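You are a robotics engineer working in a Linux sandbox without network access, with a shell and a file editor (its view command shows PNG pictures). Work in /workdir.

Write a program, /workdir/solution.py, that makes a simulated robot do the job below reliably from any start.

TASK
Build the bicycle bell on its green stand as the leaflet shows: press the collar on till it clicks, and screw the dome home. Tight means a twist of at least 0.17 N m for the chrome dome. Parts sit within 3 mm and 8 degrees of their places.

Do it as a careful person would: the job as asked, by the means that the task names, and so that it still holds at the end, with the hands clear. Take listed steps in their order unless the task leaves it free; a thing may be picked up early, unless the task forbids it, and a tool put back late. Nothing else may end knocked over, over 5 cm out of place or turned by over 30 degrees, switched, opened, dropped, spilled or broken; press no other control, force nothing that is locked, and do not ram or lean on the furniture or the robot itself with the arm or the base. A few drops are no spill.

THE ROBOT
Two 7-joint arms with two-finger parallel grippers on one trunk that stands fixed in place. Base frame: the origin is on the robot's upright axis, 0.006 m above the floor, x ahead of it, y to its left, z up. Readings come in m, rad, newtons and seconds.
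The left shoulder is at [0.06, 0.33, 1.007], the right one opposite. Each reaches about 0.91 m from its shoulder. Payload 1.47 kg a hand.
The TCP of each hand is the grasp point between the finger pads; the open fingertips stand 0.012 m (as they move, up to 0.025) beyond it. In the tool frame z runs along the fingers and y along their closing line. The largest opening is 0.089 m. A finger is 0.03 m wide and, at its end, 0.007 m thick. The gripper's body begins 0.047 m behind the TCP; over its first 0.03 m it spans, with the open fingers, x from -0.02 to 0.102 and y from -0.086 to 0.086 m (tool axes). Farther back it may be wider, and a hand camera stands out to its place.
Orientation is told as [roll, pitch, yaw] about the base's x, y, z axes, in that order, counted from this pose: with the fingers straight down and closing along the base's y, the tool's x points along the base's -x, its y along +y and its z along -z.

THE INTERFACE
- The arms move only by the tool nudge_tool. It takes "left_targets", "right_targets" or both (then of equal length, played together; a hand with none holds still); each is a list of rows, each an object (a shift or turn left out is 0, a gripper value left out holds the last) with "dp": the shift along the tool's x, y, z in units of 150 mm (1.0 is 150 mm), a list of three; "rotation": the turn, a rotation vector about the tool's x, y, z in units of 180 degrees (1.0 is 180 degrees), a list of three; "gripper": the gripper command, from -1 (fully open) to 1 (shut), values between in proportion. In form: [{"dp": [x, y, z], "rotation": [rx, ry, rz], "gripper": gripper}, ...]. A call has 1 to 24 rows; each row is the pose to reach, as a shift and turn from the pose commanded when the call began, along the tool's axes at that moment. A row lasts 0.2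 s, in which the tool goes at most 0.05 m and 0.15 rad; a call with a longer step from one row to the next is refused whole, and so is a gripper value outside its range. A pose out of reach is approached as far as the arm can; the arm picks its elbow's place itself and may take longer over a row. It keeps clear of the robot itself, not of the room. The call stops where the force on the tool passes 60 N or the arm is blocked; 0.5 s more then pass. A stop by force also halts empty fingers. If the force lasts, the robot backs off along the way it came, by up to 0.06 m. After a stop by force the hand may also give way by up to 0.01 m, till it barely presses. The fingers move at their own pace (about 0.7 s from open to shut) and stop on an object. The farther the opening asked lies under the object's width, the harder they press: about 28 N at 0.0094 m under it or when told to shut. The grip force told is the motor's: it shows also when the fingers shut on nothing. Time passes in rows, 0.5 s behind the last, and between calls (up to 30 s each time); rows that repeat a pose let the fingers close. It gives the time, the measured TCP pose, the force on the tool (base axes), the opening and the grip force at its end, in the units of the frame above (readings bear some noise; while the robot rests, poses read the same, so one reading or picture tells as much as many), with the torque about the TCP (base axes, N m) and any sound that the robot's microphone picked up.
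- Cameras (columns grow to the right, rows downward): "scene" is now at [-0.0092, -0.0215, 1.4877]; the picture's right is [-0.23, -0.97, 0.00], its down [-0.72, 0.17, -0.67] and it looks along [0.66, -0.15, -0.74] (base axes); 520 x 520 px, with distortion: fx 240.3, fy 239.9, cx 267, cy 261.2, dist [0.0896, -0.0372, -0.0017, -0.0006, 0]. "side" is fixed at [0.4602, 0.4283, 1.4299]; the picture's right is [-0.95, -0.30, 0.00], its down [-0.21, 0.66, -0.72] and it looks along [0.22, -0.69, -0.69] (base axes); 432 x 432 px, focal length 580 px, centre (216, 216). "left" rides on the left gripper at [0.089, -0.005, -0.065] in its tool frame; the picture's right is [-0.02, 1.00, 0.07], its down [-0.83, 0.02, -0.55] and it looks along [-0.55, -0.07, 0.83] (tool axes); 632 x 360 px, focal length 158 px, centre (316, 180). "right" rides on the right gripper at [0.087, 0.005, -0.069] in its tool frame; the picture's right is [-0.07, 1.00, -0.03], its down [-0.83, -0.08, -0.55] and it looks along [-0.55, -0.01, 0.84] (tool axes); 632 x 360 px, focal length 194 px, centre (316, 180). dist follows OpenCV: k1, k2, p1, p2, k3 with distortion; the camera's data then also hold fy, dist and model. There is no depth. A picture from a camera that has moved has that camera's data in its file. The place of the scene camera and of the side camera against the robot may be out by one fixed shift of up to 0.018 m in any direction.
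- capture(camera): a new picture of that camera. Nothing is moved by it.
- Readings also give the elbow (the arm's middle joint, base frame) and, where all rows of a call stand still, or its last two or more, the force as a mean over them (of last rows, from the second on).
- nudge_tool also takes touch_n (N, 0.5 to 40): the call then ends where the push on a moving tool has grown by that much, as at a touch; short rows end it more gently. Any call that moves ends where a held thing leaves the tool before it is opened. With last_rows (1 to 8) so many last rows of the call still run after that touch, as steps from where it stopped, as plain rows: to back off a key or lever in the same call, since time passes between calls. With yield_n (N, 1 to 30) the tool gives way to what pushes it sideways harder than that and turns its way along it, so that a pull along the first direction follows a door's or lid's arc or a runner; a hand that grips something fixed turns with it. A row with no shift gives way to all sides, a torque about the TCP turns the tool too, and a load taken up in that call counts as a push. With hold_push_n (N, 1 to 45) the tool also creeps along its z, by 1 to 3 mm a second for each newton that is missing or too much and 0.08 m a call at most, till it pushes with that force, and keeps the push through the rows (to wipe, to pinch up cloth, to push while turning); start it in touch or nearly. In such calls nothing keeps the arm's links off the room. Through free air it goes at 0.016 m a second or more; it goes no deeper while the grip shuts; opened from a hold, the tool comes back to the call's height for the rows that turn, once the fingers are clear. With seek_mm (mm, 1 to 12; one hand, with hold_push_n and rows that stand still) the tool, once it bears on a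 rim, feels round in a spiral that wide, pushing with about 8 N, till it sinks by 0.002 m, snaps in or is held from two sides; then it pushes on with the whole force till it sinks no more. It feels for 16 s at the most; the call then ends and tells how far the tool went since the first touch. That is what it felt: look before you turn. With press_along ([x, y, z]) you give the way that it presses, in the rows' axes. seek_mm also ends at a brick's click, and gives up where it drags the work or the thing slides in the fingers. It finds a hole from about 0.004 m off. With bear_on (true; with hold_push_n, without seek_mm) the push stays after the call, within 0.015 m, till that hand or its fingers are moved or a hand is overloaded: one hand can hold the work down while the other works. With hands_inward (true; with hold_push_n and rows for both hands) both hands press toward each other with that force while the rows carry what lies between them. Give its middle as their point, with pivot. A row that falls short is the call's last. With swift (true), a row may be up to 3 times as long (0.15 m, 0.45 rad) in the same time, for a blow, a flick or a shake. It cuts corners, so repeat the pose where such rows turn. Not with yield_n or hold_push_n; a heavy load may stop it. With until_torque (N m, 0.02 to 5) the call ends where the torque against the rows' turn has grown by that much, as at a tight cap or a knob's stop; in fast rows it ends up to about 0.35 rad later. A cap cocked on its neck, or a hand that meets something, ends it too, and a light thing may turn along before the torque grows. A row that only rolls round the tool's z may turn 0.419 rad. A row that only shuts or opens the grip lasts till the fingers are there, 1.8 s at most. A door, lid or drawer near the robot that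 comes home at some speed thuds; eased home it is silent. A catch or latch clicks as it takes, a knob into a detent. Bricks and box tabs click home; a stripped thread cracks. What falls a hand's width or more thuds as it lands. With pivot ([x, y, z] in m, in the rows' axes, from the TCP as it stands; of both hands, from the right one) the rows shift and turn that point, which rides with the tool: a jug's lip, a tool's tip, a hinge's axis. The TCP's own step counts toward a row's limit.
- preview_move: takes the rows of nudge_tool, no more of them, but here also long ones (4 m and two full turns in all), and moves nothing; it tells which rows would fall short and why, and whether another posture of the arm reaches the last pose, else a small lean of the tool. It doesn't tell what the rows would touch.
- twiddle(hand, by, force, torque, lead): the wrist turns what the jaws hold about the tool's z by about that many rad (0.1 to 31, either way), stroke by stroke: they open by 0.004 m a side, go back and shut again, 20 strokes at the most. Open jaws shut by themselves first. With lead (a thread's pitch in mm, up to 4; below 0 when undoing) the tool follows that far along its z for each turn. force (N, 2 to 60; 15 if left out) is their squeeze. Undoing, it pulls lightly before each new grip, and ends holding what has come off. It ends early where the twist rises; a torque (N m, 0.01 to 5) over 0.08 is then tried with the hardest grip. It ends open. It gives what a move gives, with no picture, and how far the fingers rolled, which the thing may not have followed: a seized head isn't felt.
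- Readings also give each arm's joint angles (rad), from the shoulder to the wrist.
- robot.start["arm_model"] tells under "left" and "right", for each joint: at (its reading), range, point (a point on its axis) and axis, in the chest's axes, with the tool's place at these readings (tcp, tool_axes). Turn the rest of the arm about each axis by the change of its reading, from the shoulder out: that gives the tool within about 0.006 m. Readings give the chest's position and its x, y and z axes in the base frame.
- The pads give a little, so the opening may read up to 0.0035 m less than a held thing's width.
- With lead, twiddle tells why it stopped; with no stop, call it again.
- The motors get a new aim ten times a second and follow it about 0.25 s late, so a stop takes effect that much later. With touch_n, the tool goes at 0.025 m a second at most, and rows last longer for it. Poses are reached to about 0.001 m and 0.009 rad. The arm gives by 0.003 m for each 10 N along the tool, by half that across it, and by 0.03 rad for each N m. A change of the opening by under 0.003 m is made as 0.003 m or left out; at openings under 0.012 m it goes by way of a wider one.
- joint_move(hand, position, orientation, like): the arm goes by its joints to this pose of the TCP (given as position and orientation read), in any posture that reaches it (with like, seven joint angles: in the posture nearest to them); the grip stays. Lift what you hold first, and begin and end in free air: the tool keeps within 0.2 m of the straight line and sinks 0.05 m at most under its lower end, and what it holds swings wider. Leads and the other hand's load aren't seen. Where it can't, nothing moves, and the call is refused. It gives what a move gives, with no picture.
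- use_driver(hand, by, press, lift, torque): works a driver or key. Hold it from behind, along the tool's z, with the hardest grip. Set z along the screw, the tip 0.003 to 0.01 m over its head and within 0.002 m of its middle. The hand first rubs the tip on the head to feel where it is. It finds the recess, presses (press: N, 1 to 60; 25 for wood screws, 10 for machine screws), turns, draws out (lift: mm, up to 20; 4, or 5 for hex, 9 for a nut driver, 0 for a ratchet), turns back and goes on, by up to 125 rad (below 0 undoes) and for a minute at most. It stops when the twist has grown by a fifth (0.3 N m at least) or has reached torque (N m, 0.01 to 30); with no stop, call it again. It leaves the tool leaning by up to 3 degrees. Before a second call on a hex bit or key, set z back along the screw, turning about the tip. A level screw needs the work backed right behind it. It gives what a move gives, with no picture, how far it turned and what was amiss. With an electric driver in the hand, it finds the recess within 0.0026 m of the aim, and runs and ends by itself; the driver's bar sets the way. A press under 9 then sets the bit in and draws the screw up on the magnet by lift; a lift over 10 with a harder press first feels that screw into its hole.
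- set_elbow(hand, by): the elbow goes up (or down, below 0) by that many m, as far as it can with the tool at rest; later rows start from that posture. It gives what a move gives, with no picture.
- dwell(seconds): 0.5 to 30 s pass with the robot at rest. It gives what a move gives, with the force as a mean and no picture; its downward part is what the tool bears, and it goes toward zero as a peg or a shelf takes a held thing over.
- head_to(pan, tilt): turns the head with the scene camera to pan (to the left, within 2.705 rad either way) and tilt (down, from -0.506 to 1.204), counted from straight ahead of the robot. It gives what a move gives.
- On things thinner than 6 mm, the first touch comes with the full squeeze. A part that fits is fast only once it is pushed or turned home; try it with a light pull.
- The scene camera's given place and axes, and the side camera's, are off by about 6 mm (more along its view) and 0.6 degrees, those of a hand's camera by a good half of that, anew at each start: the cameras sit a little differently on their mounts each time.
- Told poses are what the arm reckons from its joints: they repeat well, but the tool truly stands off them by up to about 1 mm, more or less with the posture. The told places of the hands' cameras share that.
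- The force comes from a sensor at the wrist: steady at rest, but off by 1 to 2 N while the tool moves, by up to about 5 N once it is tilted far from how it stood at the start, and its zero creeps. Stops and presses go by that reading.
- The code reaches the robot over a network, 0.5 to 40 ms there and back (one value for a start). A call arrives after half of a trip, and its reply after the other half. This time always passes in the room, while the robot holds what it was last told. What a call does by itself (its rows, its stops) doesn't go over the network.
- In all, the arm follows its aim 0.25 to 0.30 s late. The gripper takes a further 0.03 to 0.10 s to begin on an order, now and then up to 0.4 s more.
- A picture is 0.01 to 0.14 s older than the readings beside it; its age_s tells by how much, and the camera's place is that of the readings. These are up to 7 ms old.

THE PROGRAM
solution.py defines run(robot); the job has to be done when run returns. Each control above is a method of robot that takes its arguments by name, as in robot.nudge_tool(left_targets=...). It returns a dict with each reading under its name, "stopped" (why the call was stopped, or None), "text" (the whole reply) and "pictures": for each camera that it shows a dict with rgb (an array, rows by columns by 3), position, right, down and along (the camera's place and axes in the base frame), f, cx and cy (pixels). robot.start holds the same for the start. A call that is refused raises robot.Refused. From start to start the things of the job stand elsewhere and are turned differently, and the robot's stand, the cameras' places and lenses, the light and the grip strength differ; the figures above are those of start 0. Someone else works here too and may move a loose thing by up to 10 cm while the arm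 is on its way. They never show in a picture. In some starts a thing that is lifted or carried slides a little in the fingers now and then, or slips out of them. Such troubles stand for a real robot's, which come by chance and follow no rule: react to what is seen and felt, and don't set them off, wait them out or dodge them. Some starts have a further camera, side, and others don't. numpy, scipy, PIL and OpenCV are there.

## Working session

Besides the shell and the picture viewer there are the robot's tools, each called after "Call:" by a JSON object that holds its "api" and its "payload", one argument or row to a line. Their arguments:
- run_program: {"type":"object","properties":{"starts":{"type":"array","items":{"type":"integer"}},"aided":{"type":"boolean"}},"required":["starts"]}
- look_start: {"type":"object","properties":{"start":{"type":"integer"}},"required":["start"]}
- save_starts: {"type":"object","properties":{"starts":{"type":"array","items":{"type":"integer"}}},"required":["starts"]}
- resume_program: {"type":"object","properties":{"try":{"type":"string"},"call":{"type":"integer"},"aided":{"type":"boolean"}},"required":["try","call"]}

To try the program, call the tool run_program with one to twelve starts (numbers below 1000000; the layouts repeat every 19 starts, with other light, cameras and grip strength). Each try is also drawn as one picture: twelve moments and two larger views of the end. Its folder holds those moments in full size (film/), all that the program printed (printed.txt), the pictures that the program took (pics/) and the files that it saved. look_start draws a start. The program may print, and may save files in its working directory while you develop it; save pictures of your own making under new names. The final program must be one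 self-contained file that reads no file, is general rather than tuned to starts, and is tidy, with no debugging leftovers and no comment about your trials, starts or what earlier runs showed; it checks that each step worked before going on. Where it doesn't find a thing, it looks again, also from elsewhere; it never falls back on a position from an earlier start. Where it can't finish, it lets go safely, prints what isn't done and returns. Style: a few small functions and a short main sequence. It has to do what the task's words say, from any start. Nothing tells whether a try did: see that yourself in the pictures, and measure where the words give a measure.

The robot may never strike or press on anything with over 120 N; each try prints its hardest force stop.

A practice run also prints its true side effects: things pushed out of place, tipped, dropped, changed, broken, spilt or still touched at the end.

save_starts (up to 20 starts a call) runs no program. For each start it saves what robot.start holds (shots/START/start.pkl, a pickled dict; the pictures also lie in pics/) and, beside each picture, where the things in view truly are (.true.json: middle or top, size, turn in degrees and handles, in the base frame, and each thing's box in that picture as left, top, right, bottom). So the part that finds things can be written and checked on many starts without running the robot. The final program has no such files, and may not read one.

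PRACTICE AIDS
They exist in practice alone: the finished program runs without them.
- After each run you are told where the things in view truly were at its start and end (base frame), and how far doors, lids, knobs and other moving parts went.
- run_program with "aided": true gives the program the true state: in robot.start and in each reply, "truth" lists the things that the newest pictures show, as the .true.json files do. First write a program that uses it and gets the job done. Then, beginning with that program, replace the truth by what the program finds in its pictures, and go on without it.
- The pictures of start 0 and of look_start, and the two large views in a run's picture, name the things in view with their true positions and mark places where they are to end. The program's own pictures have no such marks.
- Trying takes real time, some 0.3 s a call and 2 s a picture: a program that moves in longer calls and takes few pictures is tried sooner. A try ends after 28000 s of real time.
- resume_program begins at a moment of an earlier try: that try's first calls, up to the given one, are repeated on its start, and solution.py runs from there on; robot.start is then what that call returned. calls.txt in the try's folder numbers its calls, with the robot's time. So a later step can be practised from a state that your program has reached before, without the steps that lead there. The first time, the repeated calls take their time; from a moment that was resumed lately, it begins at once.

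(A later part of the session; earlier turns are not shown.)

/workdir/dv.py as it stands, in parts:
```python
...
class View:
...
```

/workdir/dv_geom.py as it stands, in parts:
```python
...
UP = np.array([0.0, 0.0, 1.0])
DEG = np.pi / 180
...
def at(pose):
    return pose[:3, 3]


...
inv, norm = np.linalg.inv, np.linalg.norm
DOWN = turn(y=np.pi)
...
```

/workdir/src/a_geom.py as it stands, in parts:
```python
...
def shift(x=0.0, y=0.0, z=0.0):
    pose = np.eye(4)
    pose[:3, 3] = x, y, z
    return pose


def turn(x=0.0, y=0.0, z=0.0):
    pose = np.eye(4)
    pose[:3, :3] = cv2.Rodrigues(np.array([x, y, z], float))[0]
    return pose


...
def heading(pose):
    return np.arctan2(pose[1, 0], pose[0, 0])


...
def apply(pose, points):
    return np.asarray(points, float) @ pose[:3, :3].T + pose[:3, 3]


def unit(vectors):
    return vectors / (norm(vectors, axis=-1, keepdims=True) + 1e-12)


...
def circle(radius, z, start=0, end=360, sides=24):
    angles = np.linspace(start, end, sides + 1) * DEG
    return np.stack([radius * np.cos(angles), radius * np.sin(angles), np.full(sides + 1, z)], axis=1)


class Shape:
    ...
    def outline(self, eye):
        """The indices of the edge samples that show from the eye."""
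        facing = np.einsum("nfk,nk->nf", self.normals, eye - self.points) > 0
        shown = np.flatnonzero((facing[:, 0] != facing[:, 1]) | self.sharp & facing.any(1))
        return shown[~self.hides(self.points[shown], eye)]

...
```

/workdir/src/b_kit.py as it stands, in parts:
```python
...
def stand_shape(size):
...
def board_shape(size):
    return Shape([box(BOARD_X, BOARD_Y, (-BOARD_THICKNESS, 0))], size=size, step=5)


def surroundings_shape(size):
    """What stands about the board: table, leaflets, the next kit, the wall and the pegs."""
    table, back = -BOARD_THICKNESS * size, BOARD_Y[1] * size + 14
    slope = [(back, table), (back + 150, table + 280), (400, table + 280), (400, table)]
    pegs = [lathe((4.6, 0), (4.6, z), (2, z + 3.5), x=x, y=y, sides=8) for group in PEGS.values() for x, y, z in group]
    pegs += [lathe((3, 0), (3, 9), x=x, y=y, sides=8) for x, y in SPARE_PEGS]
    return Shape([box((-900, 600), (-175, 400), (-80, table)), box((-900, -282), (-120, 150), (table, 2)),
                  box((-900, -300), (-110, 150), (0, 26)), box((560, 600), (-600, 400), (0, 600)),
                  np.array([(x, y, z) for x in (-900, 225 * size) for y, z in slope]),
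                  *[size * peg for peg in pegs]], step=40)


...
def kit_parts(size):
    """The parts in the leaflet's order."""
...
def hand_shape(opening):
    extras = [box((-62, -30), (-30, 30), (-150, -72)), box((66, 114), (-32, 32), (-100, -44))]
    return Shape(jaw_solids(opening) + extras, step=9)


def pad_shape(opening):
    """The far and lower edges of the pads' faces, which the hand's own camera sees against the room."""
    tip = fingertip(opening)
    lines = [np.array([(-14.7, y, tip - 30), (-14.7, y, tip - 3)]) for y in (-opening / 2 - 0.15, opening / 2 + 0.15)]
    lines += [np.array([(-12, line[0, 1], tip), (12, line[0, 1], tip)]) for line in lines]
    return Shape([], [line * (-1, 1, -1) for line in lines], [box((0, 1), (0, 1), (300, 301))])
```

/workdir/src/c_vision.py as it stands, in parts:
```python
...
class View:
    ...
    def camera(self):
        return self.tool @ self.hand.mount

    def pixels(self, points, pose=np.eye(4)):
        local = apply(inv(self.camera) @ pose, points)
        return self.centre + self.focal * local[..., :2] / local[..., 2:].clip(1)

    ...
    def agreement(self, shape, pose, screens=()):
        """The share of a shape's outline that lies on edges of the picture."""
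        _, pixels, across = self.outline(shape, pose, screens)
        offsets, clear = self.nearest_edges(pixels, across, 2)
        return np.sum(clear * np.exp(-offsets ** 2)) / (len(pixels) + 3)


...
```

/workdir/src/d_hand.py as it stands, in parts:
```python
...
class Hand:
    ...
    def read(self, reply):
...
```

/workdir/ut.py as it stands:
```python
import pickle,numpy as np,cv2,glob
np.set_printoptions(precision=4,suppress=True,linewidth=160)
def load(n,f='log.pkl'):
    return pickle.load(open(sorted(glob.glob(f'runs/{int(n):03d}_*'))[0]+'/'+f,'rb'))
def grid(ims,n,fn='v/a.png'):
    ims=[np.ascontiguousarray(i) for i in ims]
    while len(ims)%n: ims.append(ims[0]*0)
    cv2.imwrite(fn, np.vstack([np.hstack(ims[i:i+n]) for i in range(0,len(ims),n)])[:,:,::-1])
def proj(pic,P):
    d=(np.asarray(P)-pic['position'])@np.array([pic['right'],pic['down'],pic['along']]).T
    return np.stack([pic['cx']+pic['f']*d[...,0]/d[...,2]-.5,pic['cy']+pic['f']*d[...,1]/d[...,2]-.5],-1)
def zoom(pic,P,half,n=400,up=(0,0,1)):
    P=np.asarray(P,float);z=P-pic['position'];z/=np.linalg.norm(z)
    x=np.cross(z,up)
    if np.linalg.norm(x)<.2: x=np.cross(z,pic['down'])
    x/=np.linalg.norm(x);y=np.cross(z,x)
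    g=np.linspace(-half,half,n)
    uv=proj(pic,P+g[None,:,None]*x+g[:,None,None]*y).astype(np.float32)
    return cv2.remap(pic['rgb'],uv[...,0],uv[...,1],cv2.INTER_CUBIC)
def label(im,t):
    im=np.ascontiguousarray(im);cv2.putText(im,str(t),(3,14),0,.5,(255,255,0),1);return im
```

View /workdir/start0/pics/000_scene.png

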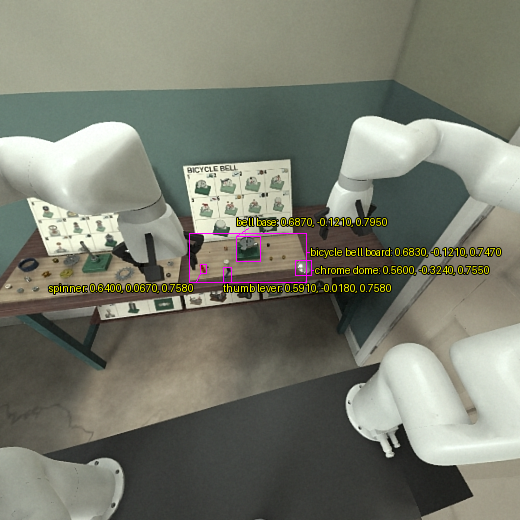

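```bash
cd /workdir && python3 -c "
from ut import *
L=load(8)
print(len(L),[l['tag'] for l in L])
grid([label(L[i]['pic']['rgb'].copy(),i) for i in (0,1,2,3,4,5,6,7)],2)
print(L[0]['truth'])
"; cat dv.py | head -120; cat m2.py | head -60
```

```text
40 ['far', 'far', 'basetop', 'far', 'basetop', 'far', 'basetop', 'far', 'basetop', 'far', 'basetop', 'collar', 'striker ring', 'striker ring', 'striker ring', 'striker ring', 'chrome dome', 'chrome dome', 'chrome dome', 'chrome dome', 'chrome dome', 'chrome dome', 'thumb lever', 'thumb lever', 'thumb lever', 'thumb lever', 'thumb lever', 'thumb lever', 'cog', 'lever spring', 'spinner', 'spinner', 'spinner', 'spinner', 'spinner', 'far', 'basetop', 'far', 'far', 'basetop']
[{'name': 'thumb lever', 'centre': [0.591, -0.018, 0.758], 'size': [0.05, 0.045, 0.022], 'yaw': 111.0, 'tilt': 0, 'foot_top_z': [0.747, 0.769]}, {'name': 'lever spring', 'centre': [0.734, -0.034, 0.758], 'size': [0.012, 0.012, 0.009], 'yaw': -95.0, 'tilt': 0, 'foot_top_z': [0.753, 0.762]}, {'name': 'cog', 'centre': [0.654, -0.027, 0.758], 'size': [0.019, 0.019, 0.011], 'yaw': 144.0, 'tilt': 0, 'foot_top_z': [0.752, 0.763]}, {'name': 'spinner', 'centre': [0.64, 0.067, 0.758], 'size': [0.047, 0.013, 0.022], 'yaw': -164.0, 'tilt': 0, 'foot_top_z': [0.747, 0.769]}, {'name': 'striker ring', 'centre': [0.632, -0.208, 0.758], 'size': [0.015, 0.014, 0.004], 'yaw': -77.0, 'tilt': 0, 'foot_top_z': [0.756, 0.76]}, {'name': 'striker ring', 'centre': [0.627, -0.261, 0.758], 'size': [0.015, 0.014, 0.004], 'yaw': 83.0, 'tilt': 0, 'foot_top_z': [0.756, 0.76]}, {'name': 'collar', 'centre': [0.712, -0.215, 0.757], 'size': [0.013, 0.012, 0.008], 'yaw': -95.0, 'tilt': 0, 'foot_top_z': [0.753, 0.761]}, {'name': 'chrome dome', 'centre': [0.56, -0.324, 0.755], 'size': [0.062, 0.062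, 0.024], 'yaw': -153.0, 'tilt': 19, 'foot_top_z': [0.732, 0.778]}, {'name': 'bell base', 'centre': [0.687, -0.121, 0.795], 'size': [0.096, 0.078, 0.095], 'yaw': -95.0, 'tilt': 0, 'foot_top_z': [0.747, 0.842]}, {'name': 'bicycle bell board', 'centre': [0.683, -0.121, 0.747], 'size': [0.47, 0.203, 0.026], 'yaw': -95.0, 'tilt': 0, 'foot_top_z': [0.734, 0.76]}, {'name': 'leaflet', 'centre': [0.898, -0.141, 0.872], 'size': [0.436, 0.2, 0.275], 'yaw': -95.0, 'tilt': 0, 'foot_top_z': [0.734, 1.01]}, {'name': 'hub sprocket', 'centre': [0.688, 0.354, 0.755], 'size': [0.066, 0.066, 0.009], 'yaw': -95.0, 'tilt': 0, 'foot_top_z': [0.75, 0.759]}, {'name': 'snap ring', 'centre': [0.697, 0.264, 0.755], 'size': [0.043, 0.043, 0.004], 'yaw': -95.0, 'tilt': 0, 'foot_top_z': [0.753, 0.757]}, {'name': 'hub cone', 'centre': [0.7, 0.19, 0.756], 'size': [0.024, 0.023, 0.012], 'yaw': -95.0, 'tilt': 0, 'foot_top_z': [0.749, 0.762]}, {'name': 'driver', 'centre': [0.771, 0.193, 0.757], 'size': [0.048, 0.048, 0.022], 'yaw': -95.0, 'tilt': 0, 'foot_top_z': [0.746, 0.768]}, {'name': 'axle stand', 'centre': [0.765, 0.458, 0.807], 'size': [0.08, 0.08, 0.123], 'yaw': -95.0, 'tilt': 0, 'foot_top_z': [0.746, 0.869]}]
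exec(open('/workdir/dv_geom.py').read())
from ut import load,grid,label
import pickle
def tip(w): return np.sqrt(55**2-(w/2-9)**2)-30
def jaws(w):
    z=tip(w);S=[]
    for s in(-1,1):
        S+=[box((-17,17),(s*(w/2-.5),s*(w/2+8)),(z-42,z+.7)),box((-10,10),(s*w/2,s*(w/2+13)),(z-42,z-8)),
          np.vstack([box((-16,16),(s*(w/2+2),s*(w/2+22)),(z-42,)),box((-16,16),(s*10,s*(w/2+36)),(z-75,))])]
    return Shape(S,step=8)
MOUNT={'left':np.zeros(6),'right':np.zeros(6)}
def small(v): return shift(*v[:3])@turn(*(np.array(v[3:6])*DEG))
MIX=np.array([[.33,.34,.33],[1,-1,0],[.35,.35,-.7]],np.float32)
class View:
    def __init__(s,r):
        p=r['pic'];s.side=r['side'];s.rgb=p['rgb'];s.f=p['f'];s.c=np.array([p['cx'],p['cy']])-.5;s.tag=r['tag'];s.r=r
        s.told=shift(*np.array(p['position'])*1000);s.told[:3,:3]=np.array([p['right'],p['down'],p['along']]).T
        s.tool=shift(*r['p']*1000);s.tool[:3,:3]=r['R'];s.jaws=jaws(r['w']*1000)
        s.im=cv2.GaussianBlur(s.rgb.astype(np.float32)@MIX.T,(0,0),.7)
    def cam(s): return s.told@small(MOUNT[s.side])
    def project(s,P):
        d=apply(inv(s.cam()),P);return s.c+s.f*d[...,:2]/d[...,2:].clip(1)
    def seen(s,shape,T):
        eye=at(s.cam());i=shape.outline(apply(inv(T),eye));P=apply(T,shape.points[i]);uv=s.project(P)
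        ok=(uv>3).all(1)&(uv<[628,300]).all(1)&~s.jaws.hides(apply(inv(s.tool),P),apply(inv(s.tool),eye))
        i=i[ok];uv=uv[ok];t=unit(s.project(apply(T,shape.points[i]+.1*shape.tangents[i]))-uv)
        return i,uv,t[:,::-1]*[1,-1]
    def edges(s,uv,n,reach):
        o=np.arange(-reach-1,reach+1.1,.5);g=(uv[:,None]+o[:,None]*n[:,None]).astype(np.float32)
        v=cv2.remap(s.im,g,None,cv2.INTER_CUBIC,borderMode=cv2.BORDER_REPLICATE)
        e=norm(v[:,2:]-v[:,:-2],axis=2)/(v[...,0].mean(1)[:,None]+30);o=o[2:-2]
        a,b,c=e[:,:-2],e[:,1:-1],e[:,2:]
        sc=(b>=a)*(b>=c)*b**2/(b**2+.06**2)*np.exp(-2*(o/reach)**2)
        j=sc.argmax(1);r=np.arange(len(j));a,b,c=a[r,j],b[r,j],c[r,j]
        return o[j]+.25*((c-a)/(2*b-a-c+1e-9)).clip(-1,1),(sc[r,j]>0)*b**2/(b**2+.06**2)
    def draw(s,items,P,half,n=450):
        eye=at(s.cam());z=unit(P-eye);x=unit(np.cross(z,UP if abs(z[2])<.97 else s.cam()[:3,1]));y=np.cross(z,x);g=np.linspace(-half,half,n)
        im=cv2.remap(s.rgb,s.project(P+g[None,:,None]*x+g[:,None,None]*y).astype(np.float32),None,cv2.INTER_CUBIC)
        im=(255*(im/255.)**.75).astype(np.uint8)
        for shape,T in items:
            i,_,_=s.seen(shape,T);d=apply(T,shape.points[i])-eye;d=d*(norm(P-eye)/(d@z))[:,None]
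            for u,v in (np.stack([d@x,d@y],1)/half+1)/2*(n-1):
                if 0<u<n and 0<v<n: cv2.circle(im,(int(u*16),int(v*16)),12,(0,255,0),-1,cv2.LINE_AA,4)
        return im
def devfit(items,x,sig,reaches,mount=True,verbose=True):
    """items: list of (views, build(x)->(solids,marks,step), pose(x)); x, sig dicts"""
    if mount:
        for sd in MOUNT:
            for j in range(6): x[f'{sd}{j}']=MOUNT[sd][j];sig[f'{sd}{j}']=5 if j<3 else .5
    keys=list(sig);x0=np.array([x[k] for k in keys],float);S=np.array([sig[k] for k in keys])
    def put(v):
        x.update(zip(keys,v))
        if mount:
            for sd in MOUNT: MOUNT[sd]=np.array([x[f'{sd}{j}'] for j in range(6)])
    v=x0.copy()
    for reach in reaches:
        put(v);O=[]
        for views,build,pose in items:
            sh=Shape(*build(x));o=[]
            for w in views:
                i,uv,n=w.seen(sh,pose(x))
                if len(i)==0: continue
                d,wt=w.edges(uv,n,reach);o.append((w,i,n,(uv*n).sum(1)+d,wt))
            O.append((sh,build,pose,o))
        def res(v):
            put(v);e=[]
            for sh,build,pose,o in O:
                b=build(x);C=np.vstack([*b[0],*b[1]]);I,J,t=sh.sampling;P=apply(pose(x),C[I]+t[:,None]*(C[J]-C[I]))
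                e+=[(w.project(P[i])*n).sum(1)-tg for w,i,n,tg,wt in o]
            return np.concatenate(e)
        W=np.concatenate([q[4] for o in O for q in o[3]])
        e=res(v);J=np.stack([(res(v+1e-3*S*d)-e)/1e-3 for d in np.eye(len(v))],1);dx=np.zeros(len(v))
        for _ in range(6):
            w=W/(1+((e+J@dx)/(.2*reach))**2)
            H=(J.T*w)@J+np.eye(len(v));dx=-np.linalg.solve(H,J.T@(w*e)+(v-x0)/S)
        v=v+dx*S
    put(v)
    if verbose:
        sd=np.sqrt(np.diag(inv(H)))*S*.4
        print('inl %.2f'%(w.sum()/len(w)),'med %.2f'%np.median(abs(e[W>.5])),' '.join('%s=%.2f(%.2f)'%(k,x[k],s) for k,s in zip(keys,sd)))
def scale(k): return np.diag([k,k,k,1.])
from dv import *
xs,M=pickle.load(open('m1b.pkl','rb'));MOUNT.update(M)
L=[View(r) for r in load(8)];U=[View(r) for r in load(4)+load(6)]
def lever(x):
    g=type('o',(),x)
    return [lathe((g.rh,0),(g.rh,g.h)),box((g.p1,-g.rh),(-g.wa,g.wa),(0,g.t)),box((g.p0,g.p1),(-g.wp,g.wp),(0,g.hp)),prism([(3,-g.s0),(3,g.s0),(g.sl,g.s1),(g.sl,-g.s1)],(0,g.ts))],[lathe((g.ri,g.h))],1
def spinner(x):
    g=type('o',(),x)
    return [lathe((g.rp,0),(g.rp,g.z0)),np.vstack([lathe((g.w,g.z0),(g.w,g.z1),x=s*g.l) for s in(-1,1)])]+[lathe((g.rq,g.z1),(g.rq,g.z2-.6),(g.rq-.6,g.z2),x=s*g.px,sides=12) for s in(-1,1)],[lathe((g.ri,g.z1))],1
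def rnd(x):
    g=type('o',(),x)
    return [lathe((g.r,g.z0),(g.r,g.z1))],[lathe((g.ri,g.z1+g.dz))],1
def dome(x):
    g=type('o',(),x);a=np.linspace(0,1.4,7)
    return [lathe((g.r,0),*zip(g.r*np.cos(a)**g.e,g.z0+(g.z1-g.z0)*np.sin(a)**g.e),sides=36)],[],3
J=[('thumb lever',lever,dict(X=586,Y=-16.5,yaw=160,rh=3.8,h=7.5,p0=-31.5,p1=-29,wa=4,t=2,wp=7.5,hp=21,s0=2.5,s1=4,sl=20,ts=2,ri=2.4)),
('spinner',spinner,dict(X=640,Y=67,yaw=-164,rp=5,z0=11.5,z1=14.5,w=6.1,l=16,rq=1.9,z2=21,px=17,ri=3.5)),
('cog',rnd,dict(X=654,Y=-27,r=8.5,z0=8,z1=14.5,ri=2.3,dz=.5)),
('lever spring',rnd,dict(X=734,Y=-34,r=5.8,z0=6,z1=14,ri=4.3,dz=0)),
('collar',rnd,dict(X=712,Y=-215,r=6,z0=6,z1=13.5,ri=3,dz=0)),
('striker ring',rnd,dict(X=627,Y=-261,r=6.8,z0=8,z1=12,ri=3,dz=0)),
('chrome dome',dome,dict(X=562,Y=-322,Z=745,a=12,b=-14,r=29,z0=8,z1=22,e=1))]
ims=[]
for n,b,x in J:
    V=[v for v in L if v.tag==n]
    if n=='spinner': V=V[:1]
    W=[v for v in U if v.tag==n and n in('thumb lever','spinner','cog','collar','chrome dome')]
    if n=='cog': W=W[:3]
    free=[k for k in x];x={'Z':xs['Z'],'yaw':0,'a':0,'b':0,**x}
    pose=lambda x:shift(x['X'],x['Y'],x['Z'])@turn(x['a']*DEG,x['b']*DEG)@turn(z=x['yaw']*DEG)@scale(1.055)
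    items=[(V,b,pose)];sig={}
    for i,w in enumerate(W):
        for c in 'xyz': x[f'_{i}{c}']=0;sig[f'_{i}{c}']=.25
        items.append(([w],b,lambda x,i=i:shift(*[x[f'_{i}{c}'] for c in 'xyz'])@pose(x)))
    devfit(items,x,{k:3 for k in free if k in 'X Y Z yaw a b'.split()},[10,8,6,4],False,False)
    import io,contextlib
    f=io.StringIO()
    with contextlib.redirect_stdout(f): devfit(items,x,{**{k:1 if k!='e' else .1 for k in free},**sig},[6,5,4,3,3,2,2,2],False)
    print(n,len(V),len(W),f.getvalue().split(' _')[0].strip())
    sh=Shape(*b(x));A=[(v,it[2]) for it in items for v in it[0]]
    for v,p in [A[i] for i in {'thumb lever':(1,2,-5,-3),'spinner':(0,4,-1),'cog':(0,2),'lever spring':(0,),'collar':(2,),'striker ring':(1,),'chrome dome':(0,1,3,5)}[n]]:
        ims.append(v.draw([(sh,p(x))],apply(p(x),(sh.corners.max(0)+sh.corners.min(0))/2),np.ptp(sh.corners,axis=0).max()*.6+4,400))
grid(ims,4)
```

View /workdir/v/a.png

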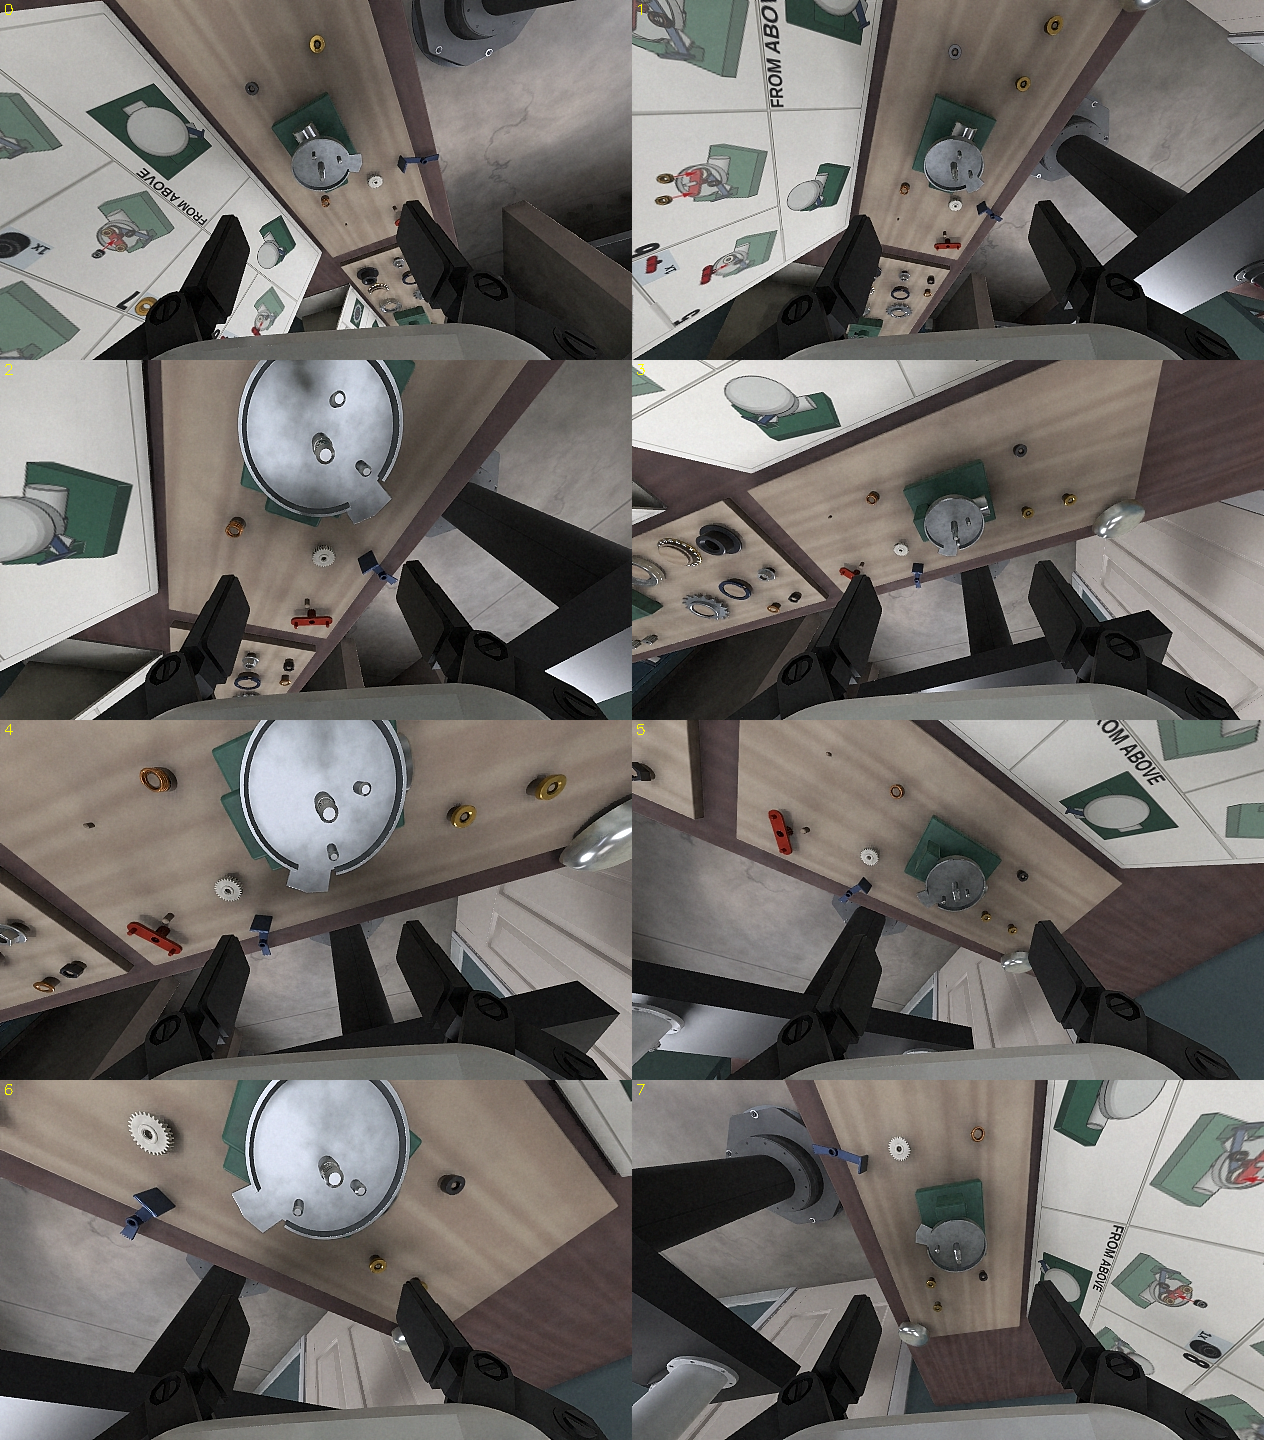

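```bash
cd /workdir && sed -i 's/SPARE_PEGS = .*/SPARE_PEGS = [(-159, -51), (-154, 30)]/; s/box((-900, -282), (-120, 150), (table, 2))/box((-900, -270), (-120, 150), (table, 2))/' src/b_kit.py && cat > lib.py <<'EOF'
import glob as _g
for _f in sorted(_g.glob('/workdir/src/[a-y]_*.py')): exec(compile(open(_f).read(),_f,'exec'))
from ut import load,grid,label
import pickle,time
np.set_printoptions(precision=2,suppress=True,linewidth=170)
class FakeRobot:
    def __init__(s,n): s.start=pickle.load(open(f'/workdir/shots/{n}/start.pkl','rb')) if isinstance(n,int) else n
def draw(v,items,P,half,n=450,gamma=.75,screens=()):
    eye=at(v.camera);z=unit(P-eye);x=unit(np.cross(z,UP if abs(z[2])<.97 else v.camera[:3,1]));y=np.cross(z,x);g=np.linspace(-half,half,n)
    im=cv2.remap(v.rgb,v.pixels(P+g[None,:,None]*x+g[:,None,None]*y).astype(np.float32),None,cv2.INTER_CUBIC)
    im=(255*(im/255.)**gamma).astype(np.uint8)
    for (shape,T),col in zip(items,itertools.cycle([(0,255,0),(255,255,0),(0,255,255),(255,0,255)])):
        pts,_,_=v.outline(shape,T,screens);d=apply(T,pts)-eye;d=d*(norm(P-eye)/(d@z))[:,None]
        for a,b in (np.stack([d@x,d@y],1)/half+1)/2*(n-1):
            if 0<a<n and 0<b<n: cv2.circle(im,(int(a*16),int(b*16)),12,col,-1,cv2.LINE_AA,4)
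    return im
def old_views(n,start=0):
    R=FakeRobot(start);H={s:Hand(R,s) for s in('left','right')};V=[]
    for r in load(n):
        h=H[r['side']];h.opening=r['w']*1000;v=View(r['pic'],h);v.tag=r['tag'];v.truth=r['truth'];V.append(v)
    return H,V
EOF
cat > t1.py <<'EOF'
from lib import *
H,V=old_views(8)
t=time.time();st=stand_shape(1.0);bd=board_shape(1.0);print(time.time()-t,len(st.points),len(st.planes))
t=time.time();P=kit_parts(1.055);su=surroundings_shape(1.055);hs=hand_shape(30);print(time.time()-t,len(su.sparse),len(hs.sparse),len(hs.planes))
W=[v for v in V if v.tag in('far','basetop')]
pose=shift(686,-124,750)@turn(z=-92*DEG)
def calibrate(views,hands,pose,size,reaches):
    st,bd=stand_shape(size),board_shape(size)
    layers=[l for v in views for l in ((v,st,()),(v,bd,[(st,pose)]))]
    own=[next(v for v in views if v.hand is h) for h in hands]
    layers+=[(v,pad_shape(v.opening),None) for v in own]
    e0=[h.mount_error.copy() for h in hands]
    def place(c):
        for h,e,d in zip(hands,e0,c[5:].reshape(-1,6)): h.mount_error=e+d
        p=pose@shift(*c[:3])@turn(z=c[3]*DEG)@np.diag([1+c[4]]*3+[1])
        return [p]*(2*len(views))+[v.tool@DOWN for v in own]
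    c=fit(layers,place,[10,10,10,5,.05]+[5,5,5,.5,.5,.5]*len(hands),reaches)
    return pose@shift(*c[:3])@turn(z=c[3]*DEG),size*(1+c[4])
size=1.0
for reaches in ((12,10,8,6),(5,4,3),(2,2,2)):
    t=time.time();pose,size=calibrate(W,list(H.values()),pose,size,reaches);print(time.time()-t,at(pose),heading(pose)/DEG,size,[h.mount_error for h in H.values()])
st,bd=stand_shape(size),board_shape(size)
print([round(v.agreement(st,pose),2) for v in W])
grid([draw(v,[(st,pose),(bd,pose)],apply(pose,(0,0,60)),60) for v in W[:5]+W[-3:]]+[draw(W[0],[(pad_shape(W[0].opening),W[0].tool@DOWN)],at(W[0].tool),60,screens=None)],3)
EOF
python3 t1.py
```

```text
0.041333675384521484 2161 281
0.09618782997131348 941 578 58
0.7226569652557373 [ 688.34 -121.94  745.61] -95.47666435884302 1.0624109364434855 [array([ 1.71, -4.06, -1.61, -0.  , -0.25, -0.09]), array([-4.07,  2.03,  2.67,  0.06, -0.25,  0.32])]
0.4963405132293701 [ 688.46 -121.6   746.83] -95.31383715539522 1.0540671638697154 [array([ 1.53, -4.59, -1.33, -0.12, -0.24, -0.24]), array([-4.8 ,  2.3 ,  3.76,  0.07, -0.07,  0.19])]
0.47331714630126953 [ 688.46 -121.6   746.78] -95.30618326691743 1.0540454057718158 [array([ 1.53, -4.64, -1.25, -0.12, -0.24, -0.25]), array([-4.8 ,  2.25,  3.82,  0.07, -0.07,  0.19])]
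[np.float64(0.65), np.float64(0.65), np.float64(0.73), np.float64(0.67), np.float64(0.79), np.float64(0.63), np.float64(0.78), np.float64(0.59), np.float64(0.76), np.float64(0.59), np.float64(0.81), np.float64(0.5), np.float64(0.74), np.float64(0.5), np.float64(0.48), np.float64(0.74)]
```

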